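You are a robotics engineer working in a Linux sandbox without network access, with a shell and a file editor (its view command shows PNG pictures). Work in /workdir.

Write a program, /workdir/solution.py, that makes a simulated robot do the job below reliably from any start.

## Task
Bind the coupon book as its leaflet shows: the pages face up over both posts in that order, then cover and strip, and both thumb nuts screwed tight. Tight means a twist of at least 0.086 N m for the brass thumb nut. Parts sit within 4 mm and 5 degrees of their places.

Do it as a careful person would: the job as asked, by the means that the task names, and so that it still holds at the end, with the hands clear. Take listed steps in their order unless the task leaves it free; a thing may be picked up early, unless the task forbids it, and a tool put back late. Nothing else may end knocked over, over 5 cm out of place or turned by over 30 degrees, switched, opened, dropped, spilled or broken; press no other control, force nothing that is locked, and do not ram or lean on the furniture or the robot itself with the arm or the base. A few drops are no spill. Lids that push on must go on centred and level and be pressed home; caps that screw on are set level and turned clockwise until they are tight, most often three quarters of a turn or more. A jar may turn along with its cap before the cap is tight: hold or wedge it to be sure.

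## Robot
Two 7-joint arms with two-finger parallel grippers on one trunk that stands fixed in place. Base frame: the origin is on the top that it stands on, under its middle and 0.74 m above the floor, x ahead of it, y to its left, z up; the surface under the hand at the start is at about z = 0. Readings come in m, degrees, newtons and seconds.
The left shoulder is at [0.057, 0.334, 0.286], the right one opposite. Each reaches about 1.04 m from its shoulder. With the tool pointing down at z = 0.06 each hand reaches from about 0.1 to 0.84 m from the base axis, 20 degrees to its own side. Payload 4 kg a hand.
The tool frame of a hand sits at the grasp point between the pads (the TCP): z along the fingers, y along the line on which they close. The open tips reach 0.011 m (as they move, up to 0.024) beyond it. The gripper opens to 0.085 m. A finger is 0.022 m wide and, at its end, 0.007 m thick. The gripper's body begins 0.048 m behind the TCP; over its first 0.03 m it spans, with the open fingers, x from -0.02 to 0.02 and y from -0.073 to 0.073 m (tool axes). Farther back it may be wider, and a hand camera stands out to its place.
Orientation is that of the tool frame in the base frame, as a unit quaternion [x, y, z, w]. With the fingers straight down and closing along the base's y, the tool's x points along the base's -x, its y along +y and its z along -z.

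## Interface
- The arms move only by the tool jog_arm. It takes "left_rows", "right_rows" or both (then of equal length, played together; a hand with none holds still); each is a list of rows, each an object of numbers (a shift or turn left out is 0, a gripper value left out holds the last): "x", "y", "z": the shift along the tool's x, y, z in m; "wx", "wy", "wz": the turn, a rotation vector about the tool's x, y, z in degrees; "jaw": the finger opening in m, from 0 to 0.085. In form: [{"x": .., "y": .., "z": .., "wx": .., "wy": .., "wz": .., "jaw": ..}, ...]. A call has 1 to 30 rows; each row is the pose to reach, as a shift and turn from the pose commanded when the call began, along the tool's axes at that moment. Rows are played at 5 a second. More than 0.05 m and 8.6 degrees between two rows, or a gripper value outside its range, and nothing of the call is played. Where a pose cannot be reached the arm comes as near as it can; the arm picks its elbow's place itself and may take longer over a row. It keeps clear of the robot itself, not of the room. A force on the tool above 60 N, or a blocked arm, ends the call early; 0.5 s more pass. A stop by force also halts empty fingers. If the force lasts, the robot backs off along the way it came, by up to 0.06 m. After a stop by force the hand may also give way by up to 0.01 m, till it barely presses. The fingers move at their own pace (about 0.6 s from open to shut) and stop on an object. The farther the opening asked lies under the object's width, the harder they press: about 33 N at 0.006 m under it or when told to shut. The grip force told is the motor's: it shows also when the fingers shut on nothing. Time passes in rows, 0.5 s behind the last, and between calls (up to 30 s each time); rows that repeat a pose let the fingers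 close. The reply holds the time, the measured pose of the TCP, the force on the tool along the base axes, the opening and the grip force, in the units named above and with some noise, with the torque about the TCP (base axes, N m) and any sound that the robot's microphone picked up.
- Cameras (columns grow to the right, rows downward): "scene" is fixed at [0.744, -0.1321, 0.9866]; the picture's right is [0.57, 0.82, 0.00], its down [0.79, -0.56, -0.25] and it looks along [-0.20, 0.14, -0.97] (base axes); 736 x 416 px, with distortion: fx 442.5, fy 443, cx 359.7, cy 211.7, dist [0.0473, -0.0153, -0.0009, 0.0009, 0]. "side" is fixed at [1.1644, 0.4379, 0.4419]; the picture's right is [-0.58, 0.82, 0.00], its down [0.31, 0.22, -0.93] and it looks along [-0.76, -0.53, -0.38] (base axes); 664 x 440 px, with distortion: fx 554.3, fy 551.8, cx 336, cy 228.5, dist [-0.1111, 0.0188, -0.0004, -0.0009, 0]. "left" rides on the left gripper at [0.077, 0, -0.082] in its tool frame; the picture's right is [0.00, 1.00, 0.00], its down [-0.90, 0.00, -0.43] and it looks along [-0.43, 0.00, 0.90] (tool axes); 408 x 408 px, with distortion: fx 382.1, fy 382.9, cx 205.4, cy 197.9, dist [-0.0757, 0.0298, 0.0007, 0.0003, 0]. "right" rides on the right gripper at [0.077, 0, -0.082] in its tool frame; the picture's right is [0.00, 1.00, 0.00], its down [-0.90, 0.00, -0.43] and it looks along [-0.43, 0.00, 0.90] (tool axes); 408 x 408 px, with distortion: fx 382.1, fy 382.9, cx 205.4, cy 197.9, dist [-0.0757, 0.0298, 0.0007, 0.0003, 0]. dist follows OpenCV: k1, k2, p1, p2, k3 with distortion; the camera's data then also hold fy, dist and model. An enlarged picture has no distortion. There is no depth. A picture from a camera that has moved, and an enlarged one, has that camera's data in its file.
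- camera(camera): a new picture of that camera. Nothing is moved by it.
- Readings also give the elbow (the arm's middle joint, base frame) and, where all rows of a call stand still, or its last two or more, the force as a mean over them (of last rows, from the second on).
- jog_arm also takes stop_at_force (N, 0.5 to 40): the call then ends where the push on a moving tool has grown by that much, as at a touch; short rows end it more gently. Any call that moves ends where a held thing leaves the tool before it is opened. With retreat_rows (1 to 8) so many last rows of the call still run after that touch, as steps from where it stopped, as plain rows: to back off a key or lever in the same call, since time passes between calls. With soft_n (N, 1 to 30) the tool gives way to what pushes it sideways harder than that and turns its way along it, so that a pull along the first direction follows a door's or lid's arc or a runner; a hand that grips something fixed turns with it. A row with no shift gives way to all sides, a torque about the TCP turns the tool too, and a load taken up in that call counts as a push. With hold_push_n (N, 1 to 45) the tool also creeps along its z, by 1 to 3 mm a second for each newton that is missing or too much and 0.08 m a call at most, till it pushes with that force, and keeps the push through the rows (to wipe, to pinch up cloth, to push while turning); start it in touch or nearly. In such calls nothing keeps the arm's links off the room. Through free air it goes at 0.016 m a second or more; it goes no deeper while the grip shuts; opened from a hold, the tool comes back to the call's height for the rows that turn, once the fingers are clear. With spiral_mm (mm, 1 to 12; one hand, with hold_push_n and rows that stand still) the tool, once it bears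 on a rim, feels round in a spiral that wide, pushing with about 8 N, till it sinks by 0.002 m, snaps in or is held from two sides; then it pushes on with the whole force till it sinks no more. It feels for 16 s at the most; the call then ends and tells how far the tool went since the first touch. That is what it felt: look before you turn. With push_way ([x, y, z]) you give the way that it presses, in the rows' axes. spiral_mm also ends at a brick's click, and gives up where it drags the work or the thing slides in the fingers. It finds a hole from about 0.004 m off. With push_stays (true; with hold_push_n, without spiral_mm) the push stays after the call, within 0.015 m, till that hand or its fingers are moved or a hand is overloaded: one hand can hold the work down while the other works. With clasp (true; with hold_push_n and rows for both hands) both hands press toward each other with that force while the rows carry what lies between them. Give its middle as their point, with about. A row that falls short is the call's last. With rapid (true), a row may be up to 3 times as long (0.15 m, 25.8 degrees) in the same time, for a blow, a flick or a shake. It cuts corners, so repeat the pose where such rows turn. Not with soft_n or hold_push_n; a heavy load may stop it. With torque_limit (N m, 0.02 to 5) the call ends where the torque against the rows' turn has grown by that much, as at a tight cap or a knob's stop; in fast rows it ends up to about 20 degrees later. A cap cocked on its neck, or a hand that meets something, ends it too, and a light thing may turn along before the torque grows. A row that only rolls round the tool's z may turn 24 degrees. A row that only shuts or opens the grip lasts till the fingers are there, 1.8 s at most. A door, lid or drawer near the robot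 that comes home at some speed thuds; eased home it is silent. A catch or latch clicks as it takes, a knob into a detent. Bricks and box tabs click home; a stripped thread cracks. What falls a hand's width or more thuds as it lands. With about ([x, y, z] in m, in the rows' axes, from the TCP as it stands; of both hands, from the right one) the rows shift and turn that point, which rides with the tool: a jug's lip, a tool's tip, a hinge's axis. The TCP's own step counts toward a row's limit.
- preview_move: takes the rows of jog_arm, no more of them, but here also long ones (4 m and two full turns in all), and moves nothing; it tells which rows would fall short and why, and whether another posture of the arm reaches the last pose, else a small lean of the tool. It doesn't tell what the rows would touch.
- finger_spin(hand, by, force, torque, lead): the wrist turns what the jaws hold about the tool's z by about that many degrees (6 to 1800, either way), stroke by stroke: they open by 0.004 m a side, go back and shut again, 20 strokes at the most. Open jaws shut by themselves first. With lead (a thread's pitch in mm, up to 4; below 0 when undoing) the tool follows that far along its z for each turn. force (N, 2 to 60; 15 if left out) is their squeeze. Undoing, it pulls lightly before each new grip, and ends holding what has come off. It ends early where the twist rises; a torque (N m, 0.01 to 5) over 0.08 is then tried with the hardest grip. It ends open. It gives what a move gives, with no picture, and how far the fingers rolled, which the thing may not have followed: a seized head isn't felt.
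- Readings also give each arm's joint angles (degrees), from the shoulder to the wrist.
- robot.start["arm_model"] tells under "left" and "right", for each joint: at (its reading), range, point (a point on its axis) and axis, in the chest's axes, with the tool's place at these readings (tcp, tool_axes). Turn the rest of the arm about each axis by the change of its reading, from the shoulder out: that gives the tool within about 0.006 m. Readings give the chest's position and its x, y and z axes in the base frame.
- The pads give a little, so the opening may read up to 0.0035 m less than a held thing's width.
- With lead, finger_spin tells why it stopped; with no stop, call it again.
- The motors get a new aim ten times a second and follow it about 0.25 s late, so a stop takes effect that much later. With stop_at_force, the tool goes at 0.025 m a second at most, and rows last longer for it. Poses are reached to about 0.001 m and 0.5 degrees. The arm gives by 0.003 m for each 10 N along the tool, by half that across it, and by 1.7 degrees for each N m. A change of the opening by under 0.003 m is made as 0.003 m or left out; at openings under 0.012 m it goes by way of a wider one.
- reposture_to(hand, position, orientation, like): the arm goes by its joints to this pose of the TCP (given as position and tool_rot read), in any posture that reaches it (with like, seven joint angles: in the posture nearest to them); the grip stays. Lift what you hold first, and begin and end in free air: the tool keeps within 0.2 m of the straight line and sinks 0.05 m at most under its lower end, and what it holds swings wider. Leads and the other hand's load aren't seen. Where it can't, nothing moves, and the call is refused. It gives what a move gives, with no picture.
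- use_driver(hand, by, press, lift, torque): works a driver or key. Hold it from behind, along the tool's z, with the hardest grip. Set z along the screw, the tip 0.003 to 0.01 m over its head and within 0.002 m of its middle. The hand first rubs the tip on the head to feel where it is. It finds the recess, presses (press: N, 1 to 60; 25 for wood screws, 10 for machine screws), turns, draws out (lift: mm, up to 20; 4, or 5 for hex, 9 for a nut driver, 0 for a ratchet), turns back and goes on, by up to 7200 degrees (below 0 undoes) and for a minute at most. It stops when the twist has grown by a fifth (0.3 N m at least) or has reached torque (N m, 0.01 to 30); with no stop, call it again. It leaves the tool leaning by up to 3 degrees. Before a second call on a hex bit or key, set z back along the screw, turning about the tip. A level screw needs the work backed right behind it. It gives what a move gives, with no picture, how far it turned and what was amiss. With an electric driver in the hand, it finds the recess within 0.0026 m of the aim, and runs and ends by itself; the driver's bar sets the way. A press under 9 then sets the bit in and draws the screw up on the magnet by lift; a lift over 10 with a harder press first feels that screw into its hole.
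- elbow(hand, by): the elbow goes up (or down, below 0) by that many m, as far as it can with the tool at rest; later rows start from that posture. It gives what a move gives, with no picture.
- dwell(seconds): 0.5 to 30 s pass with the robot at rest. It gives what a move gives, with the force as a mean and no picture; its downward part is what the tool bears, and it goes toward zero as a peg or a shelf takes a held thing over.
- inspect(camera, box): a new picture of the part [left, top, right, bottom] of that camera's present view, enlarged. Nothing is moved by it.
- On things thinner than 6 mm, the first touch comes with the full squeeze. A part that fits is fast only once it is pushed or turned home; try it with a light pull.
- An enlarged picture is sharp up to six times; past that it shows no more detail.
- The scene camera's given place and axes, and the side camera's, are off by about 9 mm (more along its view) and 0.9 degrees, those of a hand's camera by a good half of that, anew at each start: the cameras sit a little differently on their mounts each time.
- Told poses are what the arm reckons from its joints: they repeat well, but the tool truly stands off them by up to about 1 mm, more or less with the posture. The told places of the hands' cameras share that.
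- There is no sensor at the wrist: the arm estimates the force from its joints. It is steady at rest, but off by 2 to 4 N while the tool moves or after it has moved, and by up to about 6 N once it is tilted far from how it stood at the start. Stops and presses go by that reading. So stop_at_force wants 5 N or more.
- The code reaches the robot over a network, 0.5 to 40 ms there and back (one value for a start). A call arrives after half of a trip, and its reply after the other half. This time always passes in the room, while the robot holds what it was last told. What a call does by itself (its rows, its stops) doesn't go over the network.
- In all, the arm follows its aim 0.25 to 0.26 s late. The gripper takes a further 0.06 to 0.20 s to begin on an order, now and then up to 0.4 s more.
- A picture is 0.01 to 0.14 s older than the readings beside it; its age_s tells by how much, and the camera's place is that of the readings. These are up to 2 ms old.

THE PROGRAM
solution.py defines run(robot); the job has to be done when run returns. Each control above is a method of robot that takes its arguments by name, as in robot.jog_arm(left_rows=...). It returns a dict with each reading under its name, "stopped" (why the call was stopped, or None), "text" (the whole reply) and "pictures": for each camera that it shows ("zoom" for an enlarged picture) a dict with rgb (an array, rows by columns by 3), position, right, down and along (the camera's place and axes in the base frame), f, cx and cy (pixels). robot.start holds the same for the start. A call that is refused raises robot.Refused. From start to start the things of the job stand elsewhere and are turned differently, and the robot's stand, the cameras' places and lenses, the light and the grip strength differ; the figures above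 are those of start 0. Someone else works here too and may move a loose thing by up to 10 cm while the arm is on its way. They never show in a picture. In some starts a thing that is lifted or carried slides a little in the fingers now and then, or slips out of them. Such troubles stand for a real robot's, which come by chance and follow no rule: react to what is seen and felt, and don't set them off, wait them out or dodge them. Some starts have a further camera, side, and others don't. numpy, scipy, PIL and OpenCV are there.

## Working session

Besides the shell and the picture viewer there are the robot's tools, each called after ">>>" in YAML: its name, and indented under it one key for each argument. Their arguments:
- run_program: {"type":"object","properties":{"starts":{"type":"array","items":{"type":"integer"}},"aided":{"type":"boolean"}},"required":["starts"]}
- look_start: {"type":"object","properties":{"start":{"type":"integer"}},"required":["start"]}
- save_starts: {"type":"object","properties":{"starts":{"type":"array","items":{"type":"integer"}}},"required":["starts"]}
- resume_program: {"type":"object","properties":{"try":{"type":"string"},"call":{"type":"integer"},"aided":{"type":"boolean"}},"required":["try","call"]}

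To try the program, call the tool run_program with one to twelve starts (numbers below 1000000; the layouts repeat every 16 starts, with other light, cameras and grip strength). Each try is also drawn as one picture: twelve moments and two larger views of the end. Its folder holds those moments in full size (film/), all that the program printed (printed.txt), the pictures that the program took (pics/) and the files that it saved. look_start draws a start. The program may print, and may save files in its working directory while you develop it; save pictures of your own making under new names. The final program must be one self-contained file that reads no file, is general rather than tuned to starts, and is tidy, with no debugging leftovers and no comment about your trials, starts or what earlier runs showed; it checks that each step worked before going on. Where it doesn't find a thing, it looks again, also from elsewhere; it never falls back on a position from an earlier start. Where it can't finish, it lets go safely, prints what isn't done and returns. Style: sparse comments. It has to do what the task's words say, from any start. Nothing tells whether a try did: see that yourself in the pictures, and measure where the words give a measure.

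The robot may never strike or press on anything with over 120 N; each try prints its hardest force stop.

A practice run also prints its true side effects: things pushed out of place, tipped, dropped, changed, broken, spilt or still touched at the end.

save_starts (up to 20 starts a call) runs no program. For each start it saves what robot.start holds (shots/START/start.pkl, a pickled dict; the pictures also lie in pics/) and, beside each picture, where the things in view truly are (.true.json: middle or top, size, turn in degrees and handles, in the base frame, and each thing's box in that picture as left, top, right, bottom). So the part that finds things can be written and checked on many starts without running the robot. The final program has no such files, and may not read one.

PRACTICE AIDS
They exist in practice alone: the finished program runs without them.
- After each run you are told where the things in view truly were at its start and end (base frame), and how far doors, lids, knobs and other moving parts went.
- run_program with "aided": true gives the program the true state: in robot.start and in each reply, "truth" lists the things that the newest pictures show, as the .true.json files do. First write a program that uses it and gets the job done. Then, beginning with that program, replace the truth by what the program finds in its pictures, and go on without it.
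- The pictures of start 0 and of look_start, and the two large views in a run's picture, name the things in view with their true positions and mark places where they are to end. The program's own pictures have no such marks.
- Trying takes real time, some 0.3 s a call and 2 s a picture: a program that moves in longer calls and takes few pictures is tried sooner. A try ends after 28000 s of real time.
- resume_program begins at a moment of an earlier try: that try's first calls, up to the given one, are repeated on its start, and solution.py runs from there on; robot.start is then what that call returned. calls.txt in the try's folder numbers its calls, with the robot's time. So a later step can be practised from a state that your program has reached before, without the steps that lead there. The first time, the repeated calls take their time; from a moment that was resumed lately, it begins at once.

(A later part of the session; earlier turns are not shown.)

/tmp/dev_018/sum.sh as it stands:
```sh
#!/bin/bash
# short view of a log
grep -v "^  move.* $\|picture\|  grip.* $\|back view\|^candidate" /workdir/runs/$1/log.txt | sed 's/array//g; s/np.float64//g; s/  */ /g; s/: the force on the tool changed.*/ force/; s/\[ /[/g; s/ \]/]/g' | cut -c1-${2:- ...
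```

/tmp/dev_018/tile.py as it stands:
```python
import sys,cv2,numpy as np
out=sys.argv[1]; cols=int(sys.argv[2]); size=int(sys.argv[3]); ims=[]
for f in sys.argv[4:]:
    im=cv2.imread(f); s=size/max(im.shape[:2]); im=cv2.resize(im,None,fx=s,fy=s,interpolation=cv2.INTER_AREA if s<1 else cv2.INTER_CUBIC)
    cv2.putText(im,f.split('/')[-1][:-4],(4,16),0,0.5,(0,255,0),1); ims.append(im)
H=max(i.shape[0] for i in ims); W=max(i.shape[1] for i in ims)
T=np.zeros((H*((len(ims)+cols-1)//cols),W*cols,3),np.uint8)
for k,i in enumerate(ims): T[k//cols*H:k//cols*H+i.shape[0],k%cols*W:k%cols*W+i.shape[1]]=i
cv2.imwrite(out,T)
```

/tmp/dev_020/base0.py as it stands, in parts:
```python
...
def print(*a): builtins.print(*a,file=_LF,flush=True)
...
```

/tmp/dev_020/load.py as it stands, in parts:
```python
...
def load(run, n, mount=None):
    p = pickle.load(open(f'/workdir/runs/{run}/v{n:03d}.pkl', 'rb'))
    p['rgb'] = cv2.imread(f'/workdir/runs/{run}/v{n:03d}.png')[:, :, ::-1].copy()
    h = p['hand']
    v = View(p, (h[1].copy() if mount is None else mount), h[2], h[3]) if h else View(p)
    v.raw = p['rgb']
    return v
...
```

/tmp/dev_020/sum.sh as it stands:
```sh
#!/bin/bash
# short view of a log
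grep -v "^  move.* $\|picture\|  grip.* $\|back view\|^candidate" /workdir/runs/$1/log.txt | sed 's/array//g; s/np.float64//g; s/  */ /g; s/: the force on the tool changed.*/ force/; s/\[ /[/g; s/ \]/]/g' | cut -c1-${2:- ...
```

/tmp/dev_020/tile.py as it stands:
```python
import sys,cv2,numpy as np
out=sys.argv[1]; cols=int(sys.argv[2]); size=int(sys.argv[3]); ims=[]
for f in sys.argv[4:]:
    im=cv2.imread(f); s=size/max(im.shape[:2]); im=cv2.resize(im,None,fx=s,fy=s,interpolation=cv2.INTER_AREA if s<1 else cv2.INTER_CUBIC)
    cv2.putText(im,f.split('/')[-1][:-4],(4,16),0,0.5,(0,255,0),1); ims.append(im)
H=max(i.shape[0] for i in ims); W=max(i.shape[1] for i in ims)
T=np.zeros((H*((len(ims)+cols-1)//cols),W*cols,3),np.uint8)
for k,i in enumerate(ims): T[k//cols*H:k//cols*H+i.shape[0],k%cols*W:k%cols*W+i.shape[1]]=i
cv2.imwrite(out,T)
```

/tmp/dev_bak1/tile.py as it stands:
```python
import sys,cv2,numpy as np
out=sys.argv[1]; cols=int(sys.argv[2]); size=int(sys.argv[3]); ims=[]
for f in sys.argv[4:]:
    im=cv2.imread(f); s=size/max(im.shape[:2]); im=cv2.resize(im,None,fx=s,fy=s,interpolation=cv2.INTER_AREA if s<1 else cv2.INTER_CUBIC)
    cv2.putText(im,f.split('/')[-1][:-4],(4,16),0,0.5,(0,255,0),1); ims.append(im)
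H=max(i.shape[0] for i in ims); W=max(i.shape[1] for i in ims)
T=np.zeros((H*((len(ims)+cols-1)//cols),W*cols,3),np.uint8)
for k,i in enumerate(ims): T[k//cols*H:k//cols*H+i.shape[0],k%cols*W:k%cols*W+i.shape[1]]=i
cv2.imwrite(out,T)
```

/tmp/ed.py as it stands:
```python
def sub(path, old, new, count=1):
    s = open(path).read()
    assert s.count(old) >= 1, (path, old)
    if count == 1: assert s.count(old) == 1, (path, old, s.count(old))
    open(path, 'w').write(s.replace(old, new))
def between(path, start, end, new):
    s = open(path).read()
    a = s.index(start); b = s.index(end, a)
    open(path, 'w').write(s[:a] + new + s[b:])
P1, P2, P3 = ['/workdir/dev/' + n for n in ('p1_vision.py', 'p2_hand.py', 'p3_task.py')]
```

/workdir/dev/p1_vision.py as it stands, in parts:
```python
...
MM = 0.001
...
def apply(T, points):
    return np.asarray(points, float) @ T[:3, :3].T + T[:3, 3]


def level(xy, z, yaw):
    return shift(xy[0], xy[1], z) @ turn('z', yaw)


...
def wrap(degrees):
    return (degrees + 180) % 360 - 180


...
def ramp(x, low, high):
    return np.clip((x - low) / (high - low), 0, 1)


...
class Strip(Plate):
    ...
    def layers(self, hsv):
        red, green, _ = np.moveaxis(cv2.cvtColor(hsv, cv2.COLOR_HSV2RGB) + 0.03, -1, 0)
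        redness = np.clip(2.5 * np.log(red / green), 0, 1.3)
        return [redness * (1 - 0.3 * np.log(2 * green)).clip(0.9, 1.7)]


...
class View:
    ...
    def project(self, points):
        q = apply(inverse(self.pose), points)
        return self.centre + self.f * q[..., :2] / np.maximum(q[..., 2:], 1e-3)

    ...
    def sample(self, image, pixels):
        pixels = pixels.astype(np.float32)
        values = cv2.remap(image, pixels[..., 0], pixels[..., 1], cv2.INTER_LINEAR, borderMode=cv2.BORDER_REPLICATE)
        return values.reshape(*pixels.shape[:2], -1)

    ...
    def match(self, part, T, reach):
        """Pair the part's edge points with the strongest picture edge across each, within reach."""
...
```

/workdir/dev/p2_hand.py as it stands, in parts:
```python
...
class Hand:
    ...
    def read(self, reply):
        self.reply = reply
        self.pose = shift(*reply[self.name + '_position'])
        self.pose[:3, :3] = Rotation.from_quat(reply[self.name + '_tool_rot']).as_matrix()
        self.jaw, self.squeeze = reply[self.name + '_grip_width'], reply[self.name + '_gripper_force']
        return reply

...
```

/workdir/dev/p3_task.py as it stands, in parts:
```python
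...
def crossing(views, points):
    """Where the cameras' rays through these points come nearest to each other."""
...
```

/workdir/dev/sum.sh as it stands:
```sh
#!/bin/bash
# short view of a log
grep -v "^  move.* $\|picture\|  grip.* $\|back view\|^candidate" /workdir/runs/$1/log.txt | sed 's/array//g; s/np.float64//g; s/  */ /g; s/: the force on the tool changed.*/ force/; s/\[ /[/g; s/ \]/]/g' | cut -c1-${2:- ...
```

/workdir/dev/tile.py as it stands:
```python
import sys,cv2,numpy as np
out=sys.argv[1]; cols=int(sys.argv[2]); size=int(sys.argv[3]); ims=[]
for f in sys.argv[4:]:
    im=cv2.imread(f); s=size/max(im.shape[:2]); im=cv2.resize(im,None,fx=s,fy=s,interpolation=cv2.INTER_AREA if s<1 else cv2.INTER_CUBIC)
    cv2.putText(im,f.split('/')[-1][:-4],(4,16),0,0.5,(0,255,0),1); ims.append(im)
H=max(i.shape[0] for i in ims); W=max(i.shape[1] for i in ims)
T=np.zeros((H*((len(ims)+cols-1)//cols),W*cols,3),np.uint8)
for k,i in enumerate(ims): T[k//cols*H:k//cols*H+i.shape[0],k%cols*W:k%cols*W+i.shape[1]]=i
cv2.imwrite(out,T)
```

```bash
cd /workdir; cp -r dev /tmp/dev_021; dev/sum.sh 021_start43 200 | tail -75 | head -60; ls runs/021_start43/v1[2-5]*.png | wc -l
```

```text
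held nut [1.58 0.01 21.32] [-4.97 1.1 -149.8] 0.963 (0, 0, 0) was [2.02 0. 21.32]
posts [-0.54 -0.42 0.07] 0.846 (0, 0)
 move left [388.12 -62.18 65.45] miss [0.08 -0.01 3.56] [0.29 0.14 -0.31] F [1.7, 0.4, 4.1] jaw 0.015 22.3 q [30. 50. -40. 90. -139. -56. -128.] 975.7 stopped in row 13 (left hand) force
sunk 3.446
lifts strip [(([-0.95, -0.43, -0.68]), (0.4), 0.72), (([-0.1 , 0.07, 1.]), (0.0), 0.23), (([0.75, 0.26, 3.76]), (0.0), 0.35)]
lifts nut [(([-0.27, 0. , -1.39]), (0.2), 0.29), (([0.35, 0.3 , 5.09]), (0.5), 0.84), (([0.28, 0.27, 5.23]), (0.5), 0.85), (([0.13, 0.18, 5.51]), (0.6), 0.85)]
spin 720 0.12 720.0 None [388.1 -62.1 64.3] 0.229 [16.9, 63.1, -66.2, 89.9, -119.2, -69.2, 104.4] 1036.2
spin 720 0.12 720.0 None [388.7 -62.3 64.6] 0.826 [17.2, 63.1, -65.7, 89.0, -120.1, -69.5, 106.0] 1089.8
spin 720 0.12 680.0 the twist at the wrist rose to the torque asked for [388.1 -62.4 63.9] 0.324 [19.0, 58.5, -58.6, 90.6, -125.1, -63.0, 74.2] 1150.4
spin 60 0.16 2.0 the twist at the wrist rose to the torque asked for [388.3 -63. 65.8] 0.344 [33.4, 46.5, -27.8, 90.7, -153.8, -49.2, -39.0] 1166.8
lifts strip [(([-0.11, -0.12, -0.3]), (0.0), 0.29), (([0.76, 0.2 , 2.11]), (0.0), 0.35), (([0.41, -0.36, 3.23]), (0.0), 0.34)]
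lifts nut [(([-0.01, 0. , -0.01]), (0.2), 0.24), (([0.14, -0.38, 2.45]), (0.2), 0.26), (([0.14, -0.26, 4.27]), (0.1), 0.26), (([0.1 , -0.26, 6.54]), (0.2), 0.29)]
lifts strip [(([-0.12, -0.09, -0.33]), (0.0), 0.29), (([0.81, 0.32, 1.89]), (0.1), 0.35), (([0.53, -0.17, 3.07]), (0.1), 0.35)]
lifts nut [(([0.17, -0.16, 1.81]), (0.3), 0.3), (([0.06, -0.18, 2.06]), (0.3), 0.28), (([0.19, -0.01, 5.81]), (0.2), 0.3), (([-0. , -0.1 , 6.19]), (0.1), 0.3)]
sheet cover [415.8 -7.64 27.25] -134.922 0.196 0.923
book (([-1.46, -1.03]), (0.3309849804943424))
small nut [((0.89), ([389.01, -60.49, 34.])), ((0.48), ([360.94, -34.66, 34.])), ((0.15), ([384.37, -78.6 , 14.]))]
fit nut [386.9 -63.23 43.1] 91.808 1.352 [0.8 0.64 0.62 0.61 0.64 0.41 0.35 0.82 0.63 0.63 0.61 0.65 0.43 0.39]
fit nut [360.08 -36.46 42.75] 91.002 3.054 [0.77 0.61 0.56 0.54 0.6 0.43 0.36 0.76 0.6 0.57 0.55 0.6 0.44 0.41]
fit nut [396.04 -69.9 6.7] -132.935 82.816 [0.11 0.1 0.12 0.17 0.11 0.24 0.22 0.13 0.1 0.12 0.17 0.12 0.22 0.25]
small nut [((0.2), ([473.19, 35.12, 34.])), ((0.17), ([485.5 , 13.81, 14.]))]
small nut []
small nut [((0.9), ([364.01, -33.53, 34.])), ((0.88), ([392.09, -62.73, 34.])), ((0.18), ([346.69, -41.76, 14.]))]
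fit nut [359.9 -36.54 43.04] 88.512 6.784 [0.76 0.58 0.48 0.5 0.59 0.44 0.38 0.76 0.58 0.56 0.5 0.6 0.46 0.36]
fit nut [387.01 -63.35 42.76] 88.496 1.806 [0.84 0.62 0.6 0.65 0.68 0.46 0.34 0.84 0.61 0.59 0.65 0.68 0.43 0.33]
fit nut [356.28 -35.49 17.46] -139.769 105.296 [0.37 0.28 0.35 0.4 0.27 0.38 0.4 0.34 0.21 0.37 0.39 0.22 0.42 0.25]
small nut [((0.16), ([68. , 260.06, 14.]))]
fit nut [76.65 238.24 64.3] 89.479 89.425 [0.03 0.04 0.04 0.03 0.04 0.04 0.03 0.02 0.03 0.02 0.02 0.02 0.04 0.02]
small nut [((0.2), ([472.11, 35.01, 34.])), ((0.17), ([483. , 13.81, 14.]))]
small nut []
small nut [((0.9), ([362.83, -34.71, 34.])), ((0.87), ([392.04, -62.79, 34.])), ((0.16), ([345.44, -41.76, 14.]))]
fit nut [360.01 -36.52 42.84] 90.582 1.457 [0.78 0.62 0.54 0.52 0.59 0.45 0.44 0.78 0.61 0.57 0.52 0.59 0.46 0.39]
fit nut [386.85 -63.24 42.75] 89.773 1.887 [0.85 0.61 0.61 0.61 0.66 0.46 0.34 0.85 0.61 0.61 0.57 0.66 0.4 0.32]
fit nut [356.37 -35.58 17.67] -139.759 106.004 [0.35 0.3 0.39 0.38 0.28 0.35 0.37 0.37 0.28 0.36 0.39 0.24 0.41 0.25]
small nut [((0.21), ([65.5 , 260.06, 14.]))]
small nut [((0.89), ([390.44, -63.17, 34.])), ((0.38), ([359. , -35.09, 34.]))]
fit nut [386.98 -63.16 42.64] 90.007 1.343 [0.84 0.61 0.61 0.65 0.67 0.46 0.32 0.84 0.61 0.6 0.64 0.67 0.41 0.37]
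fit nut [360.16 -36.51 42.59] 89.826 2.215 [0.74 0.63 0.5 0.54 0.61 0.44 0.42 0.75 0.64 0.6 0.53 0.6 0.44 0.37]
small nut [((0.17), ([472.62, 34.22, 34.]))]
fit nut [474.45 34.36 21.81] 135.655 71.654 [0.13 0.15 0.32 0.32 0.12 0.22 0.22 0.1 0.05 0.24 0.23 0.08 0.14 0.18]
small nut [((0.23), ([451.92, 180.22, 14.]))]
small nut [((0.29), ([560.54, -51.2 , 14.])), ((0.26), ([548.04, -44.95, 14.])), ((0.25), ([556.79, -163.7 , 14.])), ((0.24), ([389.29, -81.2 , 14.]))]
fit nut [395.45 -73.08 15.58] -138.261 77.446 [0.11 0.07 0.12 0.16 0.09 0.23 0.19 0.14 0.07 0.13 0.16 0.11 0.2 0.16]
small nut [((0.23), ([616.56, 7.95, 14.])), ((0.22), ([466.56, 10.45, 14.])), ((0.21), ([606.56, 19.2 , 14.])), ((0.16), ([619.06, -109.55, 14.]))]
small nut []
small nut [((0.34), ([258.76, 135.96, 14.])), ((0.27), ([372.51, 137.21, 14.])), ((0.25), ([380.01, 124.71, 14.])), ((0.25), ([316.26, 77.21, 14.]))]
fit nut [329.32 80.6 -14.74] 131.578 78.819 [0.06 0.04 0.2 0.19 0.06 0.11 0.1 0.06 0.05 0.11 0.14 0.04 0.09 0.07]
fit nut [262.64 137.34 11.12] -128.949 86.91 [0.12 0.09 0.14 0.19 0.08 0.15 0.21 0.11 0.09 0.14 0.19 0.08 0.17 0.2]
small nut [((0.25), ([434.78, 192.61, 14.])), ((0.24), ([444.78, 182.61, 14.])), ((0.22), ([319.78, 190.11, 14.])), ((0.19), ([446.03, 56.36, 14.]))]
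fit nut [319.96 196.14 10.2] -128.041 81.91 [0.12 0.08 0.15 0.15 0.07 0.13 0.13 0.08 0.02 0.13 0.18 0.06 0.13 0.18]
fit nut [448.07 182.73 12.93] 126.354 70.494 [0.08 0.06 0.12 0.16 0.06 0.16 0.16 0.08 0.05 0.17 0.16 0.07 0.16 0.12]
small nut [((0.16), ([446.65, 183.8 , 14.])), ((0.15), ([436.65, 195.05, 14.]))]
fit nut [448.79 183.6 14.28] 139.75 84.132 [0.08 0.04 0.12 0.14 0.05 0.14 0.12 0.08 0.05 0.11 0.15 0.06 0.14 0.11]
fit nut [448.63 182.99 12.64] 130.077 70.908 [0.09 0.07 0.21 0.17 0.05 0.17 0.19 0.11 0.07 0.21 0.17 0.06 0.17 0.12]
small nut [((0.2), ([558.31, -166.03, 14.])), ((0.2), ([568.31, -176.03, 14.]))]
small nut []
small nut [((0.17), ([687.46, -56.94, 14.])), ((0.16), ([623.71, 6.81, 14.])), ((0.16), ([674.96, -46.94, 14.]))]
fit nut [684.31 -52.66 14.72] 138.884 74.769 [0.09 0.04 0.11 0.11 0.07 0.1 0.1 0.08 0.02 0.11 0.22 0.06 0.16 0.17]
fit nut [685.67 -52.59 10.92] 140.392 73.413 [0.09 0.05 0.1 0.16 0.05 0.09 0.12 0.08 0.02 0.11 0.25 0.01 0.14 0.16]
small nut [((0.29), ([245.99, 147.04, 14.])), ((0.27), ([255.99, 137.04, 14.])), ((0.23), ([189.74, 84.54, 14.])), ((0.23), ([200.99, 73.29, 14.]))]
40
```

```bash
cd /workdir; grep -v "^  move.* $\|  grip.* $\|back view" runs/021_start39/log.txt | sed -n '/INJECT drop strip/,$p' | sed 's/array//g; s/np.float64//g; s/  */ /g' | cut -c1-210 | head -90
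```

```text
INJECT drop strip [ 6.48 30.5 ]
 picture 88
 picture 89
lifts strip [(([ 0.48, -0.4 , 1.7 ]), (2.2), 0.23), (([-0.12, -0.57, 5.07]), (1.0), 0.23), (([0.04, 0.65, 8.03]), (1.5), 0.16)]
 picture 90
small strip [((0.74), ([442.18, -59. , 34. ])), ((0.46), ([400.6 , -90.38, 14. ]))]
 picture 91
 picture 92
fit strip [444.94 -61.58 36.59] 135.333 13.983 [0.19 0.16 0.16 0.15 0.15 0.16 0.18 0.14 0.13 0.15 0.15 0.15]
 picture 93
 picture 94
fit strip [450.45 -70.83 30.72] 93.174 73.067 [0.15 0.2 0.2 0.2 0.15 0.16 0.16 0.19 0.22 0.2 0.15 0.16]
 picture 95
 picture 96
fit strip [400.73 -92.35 20.32] 135.919 73.092 [0.25 0.34 0.34 0.41 0.44 0.28 0.25 0.39 0.6 0.36 0.45 0.29]
seated strip [ 13.1 -1.13 -11.79 12.48 -1.18 -13.57] 73.092
 picture 97
sheet cover [452.77 -42.93 27.06] -135.102 0.296 0.896
book (([-0.27, -1.21]), (-0.08154390540707235))
 picture 98
small strip [((0.95), ([445.06, -61.32, 34. ])), ((0.9), ([463.63, -92.18, 14. ])), ((0.41), ([404.88, -94.68, 14. ])), ((0.34), ([ 471.13, -122.18, 14. ]))]
 picture 99
 picture 100
fit strip [448.81 -65.79 32.08] 134.449 61.547 [0.13 0.13 0.15 0.07 0.12 0.17 0.14 0.15 0.19 0.13 0.12 0.15]
 picture 101
 picture 102
fit strip [450.91 -71.74 31.26] 93.779 71.711 [0.16 0.17 0.14 0.11 0.16 0.14 0.16 0.17 0.2 0.1 0.16 0.14]
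 picture 103
 picture 104
fit strip [462.54 -98.74 15.45] 125.924 36.736 [0.12 0.16 0.09 0.13 0.14 0.12 0.13 0.15 0.09 0.12 0.11 0.12]
 picture 105
 picture 106
fit strip [459.2 -93.95 15.99] 118.392 19.21 [0.31 0.36 0.27 0.15 0.15 0.26 0.34 0.37 0.21 0.15 0.14 0.37]
 picture 107
 picture 108
fit strip [403.57 -86.53 9.97] 133.804 65.39 [0.21 0.34 0.49 0.33 0.46 0.22 0.26 0.32 0.52 0.32 0.47 0.25]
 picture 109
 picture 110
 picture 111
candidate strip 1.32 [460.62 -96.39 16. ] 40.0
candidate strip 1.02 [446.87 -68.89 16. ] 10.0
candidate strip 0.58 [502.31 9.57 16. ] 50.0
candidate strip 0.45 [433.12 -41.39 16. ] 40.0
candidate strip 0.39 [419.01 -49.47 16. ] 90.0
candidate strip 0.33 [524.01 -13.22 16. ] 40.0
candidate nut 0.85 [573.56 -16.68 16. ] 0.0
candidate nut 0.78 [ 759.37 -116.39 16. ] 0.0
candidate nut 0.45 [513.12 2.36 16. ] 0.0
candidate nut 0.24 [297.76 -10.72 16. ] 0.0
candidate nut 0.22 [234.01 53.03 16. ] 0.0
candidate nut 0.21 [ 549.37 -263.89 16. ] 0.0
 picture 112
small strip [((1.0), ([444.9, -60. , 34. ])), ((0.93), ([460.62, -86.39, 14. ])), ((0.36), ([ 466.87, -116.39, 14. ])), ((0.32), ([411.47, -99. , 34. ]))]
 picture 113
 picture 114
fit strip [466.61 -98.26 14.83] 128.981 65.433 [0.13 0.14 0.15 0.14 0.11 0.12 0.14 0.14 0.1 0.13 0.12 0.13]
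 picture 115
 picture 116
fit strip [460.1 -95.25 17.57] 119.408 19.011 [0.31 0.33 0.31 0.15 0.15 0.3 0.33 0.35 0.21 0.14 0.15 0.32]
 picture 117
 picture 118
fit strip [448.86 -65.17 31.26] 134.936 60.009 [0.13 0.1 0.16 0.14 0.13 0.17 0.14 0.14 0.18 0.14 0.12 0.14]
 picture 119
 picture 120
fit strip [451.16 -67.61 33.42] 102.518 25.135 [0.16 0.17 0.15 0.14 0.16 0.16 0.15 0.2 0.2 0.17 0.15 0.14]
 picture 121
 picture 122
fit strip [ 465.92 -100.29 19.64] 105.527 12.556 [0.11 0.24 0.13 0.14 0.11 0.31 0.32 0.12 0.26 0.12 0.13 0.14]
 picture 123
small strip [((1.05), ([445.68, -59.25, 34. ])), ((0.79), ([461.87, -96.39, 14. ])), ((0.4), ([424.51, -41.42, 34. ])), ((0.31), ([404.37, -95.14, 14. ]))]
 picture 124
 picture 125
fit strip [448.95 -65.34 31.42] 135.157 60.075 [0.13 0.14 0.13 0.14 0.14 0.11 0.12 0.12 0.16 0.12 0.14 0.15]
 picture 126
 picture 127
fit strip [451.24 -71.09 31.09] 94.337 71.918 [0.17 0.17 0.14 0.19 0.15 0.14 0.17 0.19 0.19 0.16 0.14 0.14]
 picture 128
 picture 129
fit strip [462.73 -93.65 19.24] 109.88 9.919 [0.39 0.17 0.16 0.3 0.12 0.17 0.31 0.18 0.21 0.16 0.14 0.32]
 picture 130
 picture 131
fit strip [458.92 -94. 15.67] 120.223 173.713 [0.32 0.32 0.27 0.14 0.16 0.32 0.35 0.33 0.26 0.14 0.21 0.39]
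 picture 132
 picture 133
fit strip [443.32 -58.59 37.88] 135.732 156.107 [0.16 0.13 0.09 0.13 0.12 0.17 0.14 0.13 0.1 0.12 0.11 0.16]
 picture 134
small strip [((0.32), ([546.06, -11.68, 14. ]))]
 picture 135
 picture 136
 picture 137
```

```bash
cd /workdir; python3 dev/tile.py t.png 4 380 runs/021_start39/v098.png runs/021_start39/v099.png runs/021_start39/v100.png runs/021_start39/v103.png runs/021_start39/v104.png runs/021_start39/v105.png runs/021_start39/v106.png runs/021_start39/v095.png; tail -30 runs/021_start39/printed.txt | cut -c1-200; ls runs/021_start39 | grep -v "^v[0-9]"
```

```text
Not done: the strip was not found
calls.txt
film
film.png
log.txt
pics
printed.txt
solution.py
```

View /workdir/t.png

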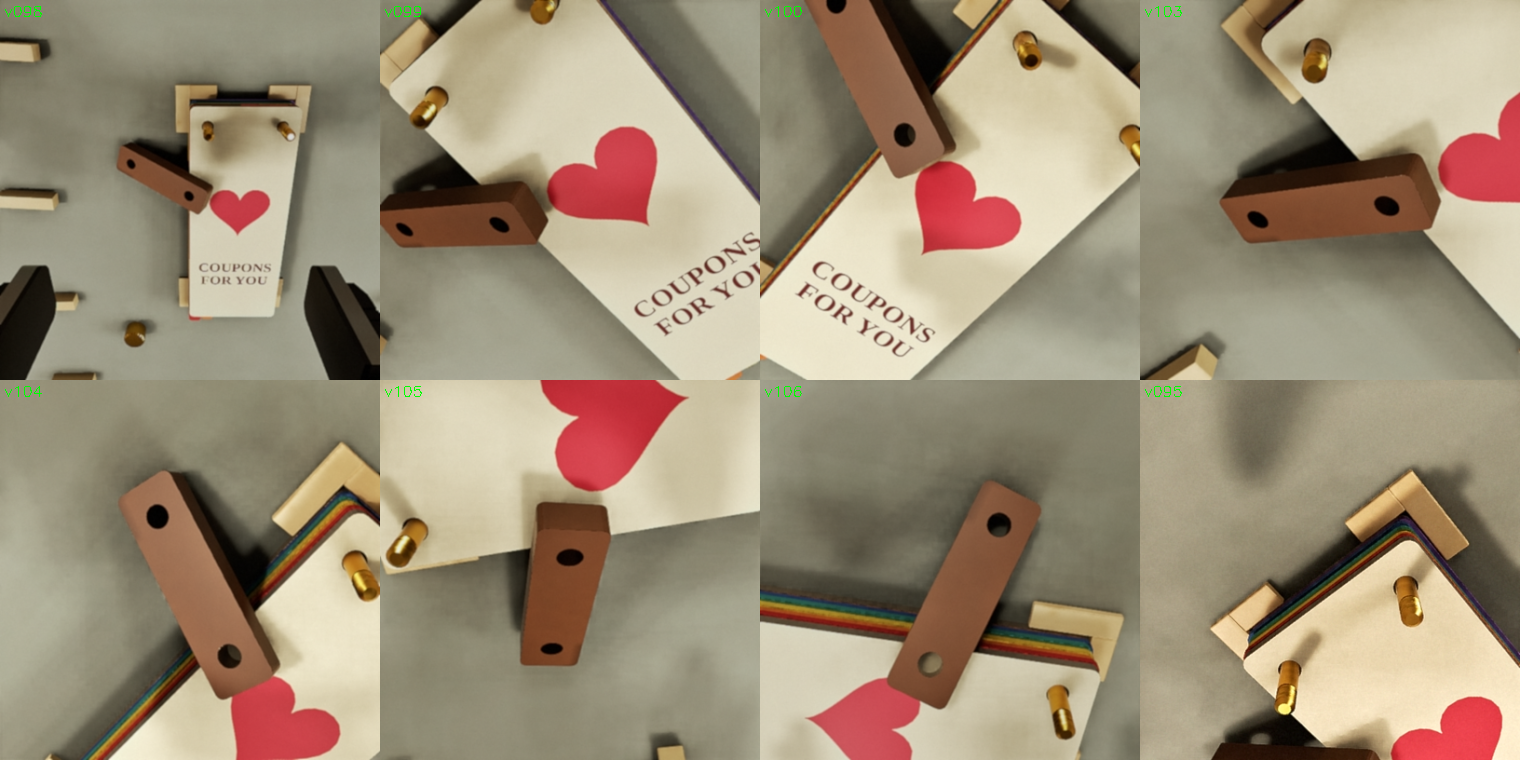

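```bash
cd /workdir; cat > dev/t_pairs.py <<'EOF'
import re, glob, sys, time, json
exec(open('/workdir/dev/load.py').read())
def pairs(name, runs):
    out = []
    for log in sorted(sum((glob.glob(f'/workdir/runs/{r}*/log.txt') for r in runs), [])):
        run = log.split('/')[-2]; pics = []
        for line in open(log):
            m = re.match(r'\s+picture (\d+)', line)
            if m: pics.append(int(m.group(1)))
            m = re.match(r'fit %s \[([^\]]*)\] (\S+) (\S+) \[([^\]]*)\]' % name, line)
            if m: out.append((run, pics[-2:], np.array(m.group(1).split(), float), float(m.group(2)), float(m.group(3)), np.array(m.group(4).split(), float).max()))
    return out
def aimed(views):
    pts = []
    for v in views:
        h, w = v.rgb.shape[:2]
        pts.append(apply(v.pose, np.r_[((np.array([w, h]) - 1) / 2 - v.centre) / v.f, 1] * 0.15))
    return crossing(views, pts)
EOF
cat > /tmp/t1.py <<'EOF'
exec(open('/workdir/dev/t_pairs.py').read())
for run, ns, p, yaw, ln, met in pairs('strip', ['018', '019', '020', '021']):
    if met < 0.62: continue
    for n in ns:
        v = load(run, n)
        T = level(p / 1000, p[2] / 1000, yaw - 90)
        c = np.median(v.sample(v.rgb, v.project(apply(T, [[0, y * MM, 0] for y in range(-12, 13, 2)]))[None])[0], axis=0) / 255
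        hsv = cv2.cvtColor(c[None, None].astype(np.float32), cv2.COLOR_RGB2HSV)[0, 0]
        c = c + 0.03
        print(run, n, 'lean', ln, 'met', met, hsv, np.round([np.log(c[0] / c[1]), np.log(c[1] / c[2])], 2))
EOF
python3 /tmp/t1.py; cat dev/t_small_scene.py
```

```text
018_start18 67 lean 1.359 met 0.93 [18.03  0.52  0.56] [0.42 0.25]
018_start18 68 lean 1.359 met 0.93 [15.54  0.38  0.56] [0.31 0.14]
018_start19 64 lean 179.405 met 0.89 [18.33  0.56  0.39] [0.45 0.29]
018_start19 65 lean 179.405 met 0.89 [17.23  0.48  0.45] [0.38 0.21]
018_start20 69 lean 0.259 met 0.93 [17.41  0.55  0.43] [0.45 0.27]
018_start20 70 lean 0.259 met 0.93 [16.42  0.5   0.48] [0.41 0.21]
018_start21 85 lean 140.982 met 0.82 [18.77  0.68  0.4 ] [0.57 0.43]
018_start21 86 lean 140.982 met 0.82 [19.36  0.71  0.32] [0.58 0.46]
018_start21 89 lean 179.107 met 0.91 [16.48  0.48  0.52] [0.4 0.2]
018_start21 90 lean 179.107 met 0.91 [15.95  0.43  0.45] [0.35 0.17]
018_start31 73 lean 89.583 met 0.9 [18.56  0.53  0.57] [0.42 0.27]
018_start31 74 lean 89.583 met 0.9 [16.77  0.42  0.58] [0.34 0.17]
018_start31 77 lean 179.293 met 0.96 [17.38  0.57  0.36] [0.47 0.28]
018_start31 78 lean 179.293 met 0.96 [17.93  0.65  0.31] [0.53 0.35]
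018_start31 86 lean 1.691 met 0.93 [17.17  0.52  0.43] [0.42 0.24]
018_start31 87 lean 1.691 met 0.93 [17.71  0.59  0.38] [0.49 0.31]
019_start17 67 lean 9.041 met 0.69 [358.79   0.79   0.49] [ 1.38 -0.06]
019_start17 68 lean 9.041 met 0.69 [359.86   0.75   0.62] [ 1.26 -0.01]
019_start17 74 lean 12.522 met 0.73 [359.27   0.67   0.82] [ 1.04 -0.02]
019_start17 75 lean 12.522 met 0.73 [0.92 0.66 0.93] [0.98 0.03]
019_start17 106 lean 28.011 met 0.62 [2.44 0.69 0.96] [1.03 0.08]
019_start17 107 lean 28.011 met 0.62 [2.29 0.65 1.  ] [0.93 0.06]
019_start17 110 lean 179.343 met 0.64 [357.9    0.63   0.51] [ 0.9  -0.05]
019_start17 111 lean 179.343 met 0.64 [357.59   0.61   0.47] [ 0.85 -0.05]
019_start17 129 lean 12.393 met 0.78 [1.33 0.66 1.  ] [0.98 0.04]
019_start17 130 lean 12.393 met 0.78 [1.89 0.64 1.  ] [0.91 0.05]
019_start28 69 lean 179.255 met 0.88 [16.87  0.5   0.5 ] [0.41 0.22]
019_start28 70 lean 179.255 met 0.88 [15.33  0.45  0.49] [0.38 0.17]
019_start28 97 lean 64.71 met 0.65 [23.63  0.72  0.19] [0.47 0.49]
019_start28 98 lean 64.71 met 0.65 [23.17  0.62  0.21] [0.4  0.38]
019_start28 122 lean 59.501 met 0.66 [22.92  0.72  0.2 ] [0.49 0.5 ]
019_start28 123 lean 59.501 met 0.66 [23.11  0.64  0.2 ] [0.42 0.39]
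019_start28 126 lean 89.604 met 0.92 [16.04  0.52  0.4 ] [0.44 0.23]
019_start28 127 lean 89.604 met 0.92 [16.84  0.54  0.31] [0.44 0.24]
019_start28 130 lean 179.142 met 0.92 [15.67  0.46  0.42] [0.38 0.18]
019_start28 131 lean 179.142 met 0.92 [13.92  0.34  0.53] [0.29 0.11]
019_start42 79 lean 5.705 met 0.65 [1.13 0.94 0.14] [1.43 0.06]
019_start42 80 lean 5.705 met 0.65 [0.43 0.91 0.16] [1.45 0.02]
021_start24 71 lean 179.269 met 0.96 [17.34  0.47  0.49] [0.38 0.21]
021_start24 72 lean 179.269 met 0.96 [17.16  0.32  0.57] [0.24 0.12]
021_start24 81 lean 42.267 met 0.68 [18.38  0.41  0.1 ] [0.25 0.13]
021_start24 82 lean 42.267 met 0.68 [12.67  0.3   0.12] [0.21 0.06]
021_start24 91 lean 179.762 met 0.82 [16.61  0.56  0.35] [0.47 0.26]
021_start24 92 lean 179.762 met 0.82 [18.32  0.57  0.42] [0.46 0.3 ]
021_start33 72 lean 0.987 met 0.74 [17.8   0.49  0.54] [0.4  0.23]
021_start33 73 lean 0.987 met 0.74 [17.56  0.33  0.56] [0.25 0.13]
021_start33 76 lean 0.971 met 0.82 [18.24  0.48  0.58] [0.38 0.23]
021_start33 77 lean 0.971 met 0.82 [15.61  0.37  0.53] [0.3  0.13]
021_start33 82 lean 172.883 met 0.65 [18.52  0.61  0.33] [0.49 0.33]
021_start33 83 lean 172.883 met 0.65 [16.83  0.42  0.5 ] [0.34 0.17]
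021_start33 86 lean 0.807 met 0.89 [17.62  0.56  0.45] [0.47 0.28]
021_start33 87 lean 0.807 met 0.89 [14.83  0.45  0.43] [0.38 0.17]
021_start38 70 lean 0.655 met 0.91 [18.52  0.57  0.47] [0.46 0.3 ]
021_start38 71 lean 0.655 met 0.91 [16.71  0.41  0.53] [0.33 0.16]
021_start39 85 lean 0.754 met 0.96 [16.69  0.5   0.48] [0.42 0.22]
021_start39 86 lean 0.754 met 0.96 [16.22  0.48  0.52] [0.41 0.21]
021_start39 252 lean 85.341 met 0.69 [18.45  0.77  0.06] [0.42 0.27]
021_start39 253 lean 85.341 met 0.69 [18.29  0.76  0.06] [0.44 0.28]
021_start41 76 lean 0.545 met 0.93 [16.99  0.48  0.53] [0.39 0.21]
021_start41 77 lean 0.545 met 0.93 [15.56  0.4   0.52] [0.33 0.14]
021_start41 87 lean 1.021 met 0.92 [16.49  0.51  0.51] [0.43 0.22]
021_start41 88 lean 1.021 met 0.92 [17.18  0.47  0.5 ] [0.38 0.21]
021_start41 93 lean 1.41 met 0.89 [16.03  0.49  0.44] [0.41 0.21]
021_start41 94 lean 1.41 met 0.89 [18.04  0.6   0.37] [0.49 0.31]
021_start43 82 lean 179.172 met 0.88 [16.49  0.57  0.35] [0.48 0.26]
021_start43 83 lean 179.172 met 0.88 [16.89  0.47  0.46] [0.38 0.2 ]
021_start43 88 lean 0.22 met 0.84 [16.26  0.52  0.28] [0.42 0.21]
021_start43 89 lean 0.22 met 0.84 [17.87  0.71  0.22] [0.58 0.4 ]
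021_start43 92 lean 1.774 met 0.8 [16.34  0.54  0.32] [0.44 0.23]
021_start43 93 lean 1.774 met 0.8 [17.07  0.53  0.33] [0.43 0.24]
021_start44 76 lean 0.41 met 0.95 [16.98  0.48  0.47] [0.39 0.21]
021_start44 77 lean 0.41 met 0.95 [15.02  0.4   0.46] [0.33 0.14]
021_start45 75 lean 0.77 met 0.83 [17.79  0.61  0.37] [0.51 0.33]
021_start45 76 lean 0.77 met 0.83 [14.35  0.39  0.49] [0.33 0.13]
021_start46 70 lean 0.711 met 0.74 [16.8   0.45  0.57] [0.37 0.19]
021_start46 71 lean 0.711 met 0.74 [11.8   0.29  0.55] [0.25 0.07]
021_start46 76 lean 158.01 met 0.63 [17.87  0.49  0.48] [0.39 0.23]
021_start46 77 lean 158.01 met 0.63 [18.06  0.52  0.44] [0.41 0.25]
021_start46 125 lean 0.526 met 0.87 [17.94  0.56  0.38] [0.45 0.28]
021_start46 126 lean 0.526 met 0.87 [13.17  0.36  0.42] [0.31 0.11]
021_start46 129 lean 0.544 met 0.86 [16.93  0.54  0.38] [0.45 0.25]
021_start46 130 lean 0.544 met 0.86 [13.75  0.37  0.44] [0.32 0.12]
021_start46 133 lean 0.463 met 0.89 [17.23  0.55  0.37] [0.45 0.26]
021_start46 134 lean 0.463 met 0.89 [13.05  0.37  0.44] [0.32 0.11]
021_start46 137 lean 179.707 met 0.88 [16.97  0.54  0.41] [0.44 0.25]
021_start46 138 lean 179.707 met 0.88 [12.76  0.36  0.41] [0.31 0.1 ]
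021_start46 141 lean 179.611 met 0.92 [16.44  0.48  0.55] [0.41 0.21]
021_start46 142 lean 179.611 met 0.92 [14.32  0.37  0.46] [0.31 0.12]
021_start46 145 lean 0.368 met 0.94 [16.62  0.36  0.68] [0.29 0.14]
021_start46 146 lean 0.368 met 0.94 [15.65  0.4   0.68] [0.33 0.15]
021_start58 78 lean 0.334 met 0.62 [14.09  0.38  0.46] [0.32 0.12]
021_start58 79 lean 0.334 met 0.62 [14.66  0.37  0.46] [0.3  0.12]
exec(open('/workdir/dev/load.py').read())
import json,time
def und(p):
    K=np.array([[p['f'],0,p['cx']],[0,p['fy'],p['cy']],[0,0,1]]); K2=K.copy(); K2[1,1]=p['f']
    return dict(p,rgb=cv2.undistort(p['rgb'],K,p['dist'],None,K2))
class B: pass
def truth(s):
    th=json.load(open(f'shots/{s}/pics/000_scene.true.json'))['things']
    b=B(); t=[t for t in th if 'back' in t['name']][0]; b.book=level(t['centre'],0.0105,t['yaw']+90)
    return th,b
def report(v,part,th,b,centre,span,z,tol):
    ts=[t['centre'] for t in th if part.name in t['name']]
    part.enough=-9
    f=v.spot(part,centre,span,z,lambda p: Binder.workspace(b,p),count=6)
    good=[x for x in f if min(apart(x[1][:2,3],t) for t in ts)<tol]; bad=[x for x in f if min(apart(x[1][:2,3],t) for t in ts)>tol+0.015]
    return f"{part.name} {[round(float(g[0]),2) for g in good]} / {bad[0][0] if bad else -1:.2f} {apply(inverse(b.book),bad[0][1][:3,3])[:2]*1000 if bad else ''}"
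if __name__=='__main__':
  for s in range(16):
    v=View(und(pickle.load(open(f'shots/{s}/start.pkl','rb'))['pictures']['scene']))
    th,b=truth(s); t0=time.time()
    print(s,*[report(v,p,th,b,b.book[:2,3],0.45,0.016,0.03) for p in (STRIP,NUT)],round(time.time()-t0,1))
  th,b=truth(15)
  for n in (52,53,54): print(n,report(load('013_start15',n),STRIP,th,b,b.book[:2,3],0.45,0.016,0.03))
  for n in (55,56,78,79,80,81,82,83):
    v=load('013_start15',n); print(n,report(v,STRIP,th,b,v.tool[:2,3],0.09,0.014,0.02))
```

```bash
cd /workdir; python3 dev/t_small_scene.py > /tmp/before.txt; cat > /tmp/e.py <<'EOF'
exec(open('/tmp/ed.py').read())
sub(P1, "        redness = np.clip(2.5 * np.log(red / green), 0, 1.3)\n        return [redness * (1 - 0.3 * np.log(2 * green)).clip(0.9, 1.7)]",
 "        brown = np.clip(2.5 * np.log(red / green), 0, 1.3) * ramp(wrap(hsv[..., 0]), -3, 7)\n        return [brown * (1 - 0.3 * np.log(2 * green)).clip(0.9, 1.7)]")
EOF
python3 /tmp/e.py; python3 dev/t_small_scene.py > /tmp/after.txt; paste -d'|' <(sed 's/nut.*//' /tmp/before.txt) <(sed 's/nut.*//' /tmp/after.txt)
python3 dev/tile.py t.png 4 380 runs/021_start58/v078.png runs/021_start58/v079.png runs/021_start46/v070.png runs/021_start46/v071.png runs/021_start33/v072.png runs/021_start33/v073.png runs/021_start46/v076.png runs/021_start46/v077.png
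```

```text
0 strip [0.76] / 0.79 [ 110.49 -228.93] |0 strip [0.76] / 0.64 [ 17.68 348.25] 
1 strip [1.0] / 0.77 [  76.01 -236.88] |1 strip [1.0] / 0.39 [44.19  3.54] 
2 strip [0.84] / 0.92 [ 110. -235.] |2 strip [0.84] / 0.49 [  47.5  -436.25] 
3 strip [0.98] / 0.72 [  87.5 -237.5] |3 strip [0.98] / 0.36 [  93.75 -188.75] 
4 strip [] / 0.77 [ -28.28 -224.51] |4 strip [0.63] / 0.42 [44.19  3.54] 
5 strip [1.14] / 0.78 [  95.46 -210.36] |5 strip [1.14] / 0.76 [-49.5  321.73] 
6 strip [0.98] / 0.76 [  96.34 -181.2 ] |6 strip [0.98] / 0.48 [-67.18 330.57] 
7 strip [] / 0.88 [-113.14 -459.62] |7 strip [] / 1.01 [-113.14 -459.62] 
8 strip [1.24] / 0.80 [ 113.75 -233.75] |8 strip [1.24] / 0.43 [80.    8.75] 
9 strip [0.94] / 0.77 [  81.25 -255.  ] |9 strip [0.94] / 0.39 [ 46.25 -15.  ] 
10 strip [] / 0.83 [  83.09 -247.49] |10 strip [0.43] / 0.58 [ 83.97 195.34] 
11 strip [0.94] / 0.73 [ 100.76 -192.69] |11 strip [0.94] / 0.66 [-218.32 -391.56] 
12 strip [] / 0.85 [ 113.75 -248.75] |12 strip [0.47] / 0.53 [148.75  17.5 ] 
13 strip [0.98] / 0.80 [ 120.21 -205.06] |13 strip [0.98] / 0.68 [-60.1  410.12] 
14 strip [0.95] / 0.76 [  98.11 -197.11] |14 strip [0.95] / 0.66 [-30.94 326.15] 
15 strip [] / 0.81 [  92.5 -250. ] |15 strip [0.46] / 0.38 [ 120. -230.] 
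52 strip [0.62] / 0.60 [13.75 -5.  ]|52 strip [0.62, 0.37] / 0.43 [137.5 170. ]
53 strip [] / 0.58 [ 15.  -12.5]|53 strip [] / 0.29 [-68.75  11.25]
54 strip [0.61, 0.37] / 0.59 [ 15.  -12.5]|54 strip [0.61, 0.37] / 0.42 [137.5 192.5]
55 strip [] / 0.34 [147.15 247.1 ]|55 strip [] / 0.35 [149.65 215.85]
56 strip [] / 0.69 [148.8  299.75]|56 strip [] / 0.69 [148.8  299.75]
78 strip [1.09] / 0.56 [-225.5  -70.8]|78 strip [1.03] / 0.56 [-225.5  -70.8]
79 strip [0.79] / 0.40 [-228.2  -50.4]|79 strip [0.79] / 0.40 [-228.2  -50.4]
80 strip [0.92] / 0.49 [-228.1  -70.8]|80 strip [0.92] / 0.49 [-228.1  -70.8]
81 strip [] / 0.24 [ 12.75 217.3 ]|81 strip [] / 0.25 [ 12.75 217.3 ]
82 strip [] / 0.31 [-118.   220.1]|82 strip [] / 0.31 [-118.   220.1]
83 strip [] / 0.25 [-154.    218.05]|83 strip [] / 0.25 [-154.    218.05]
```

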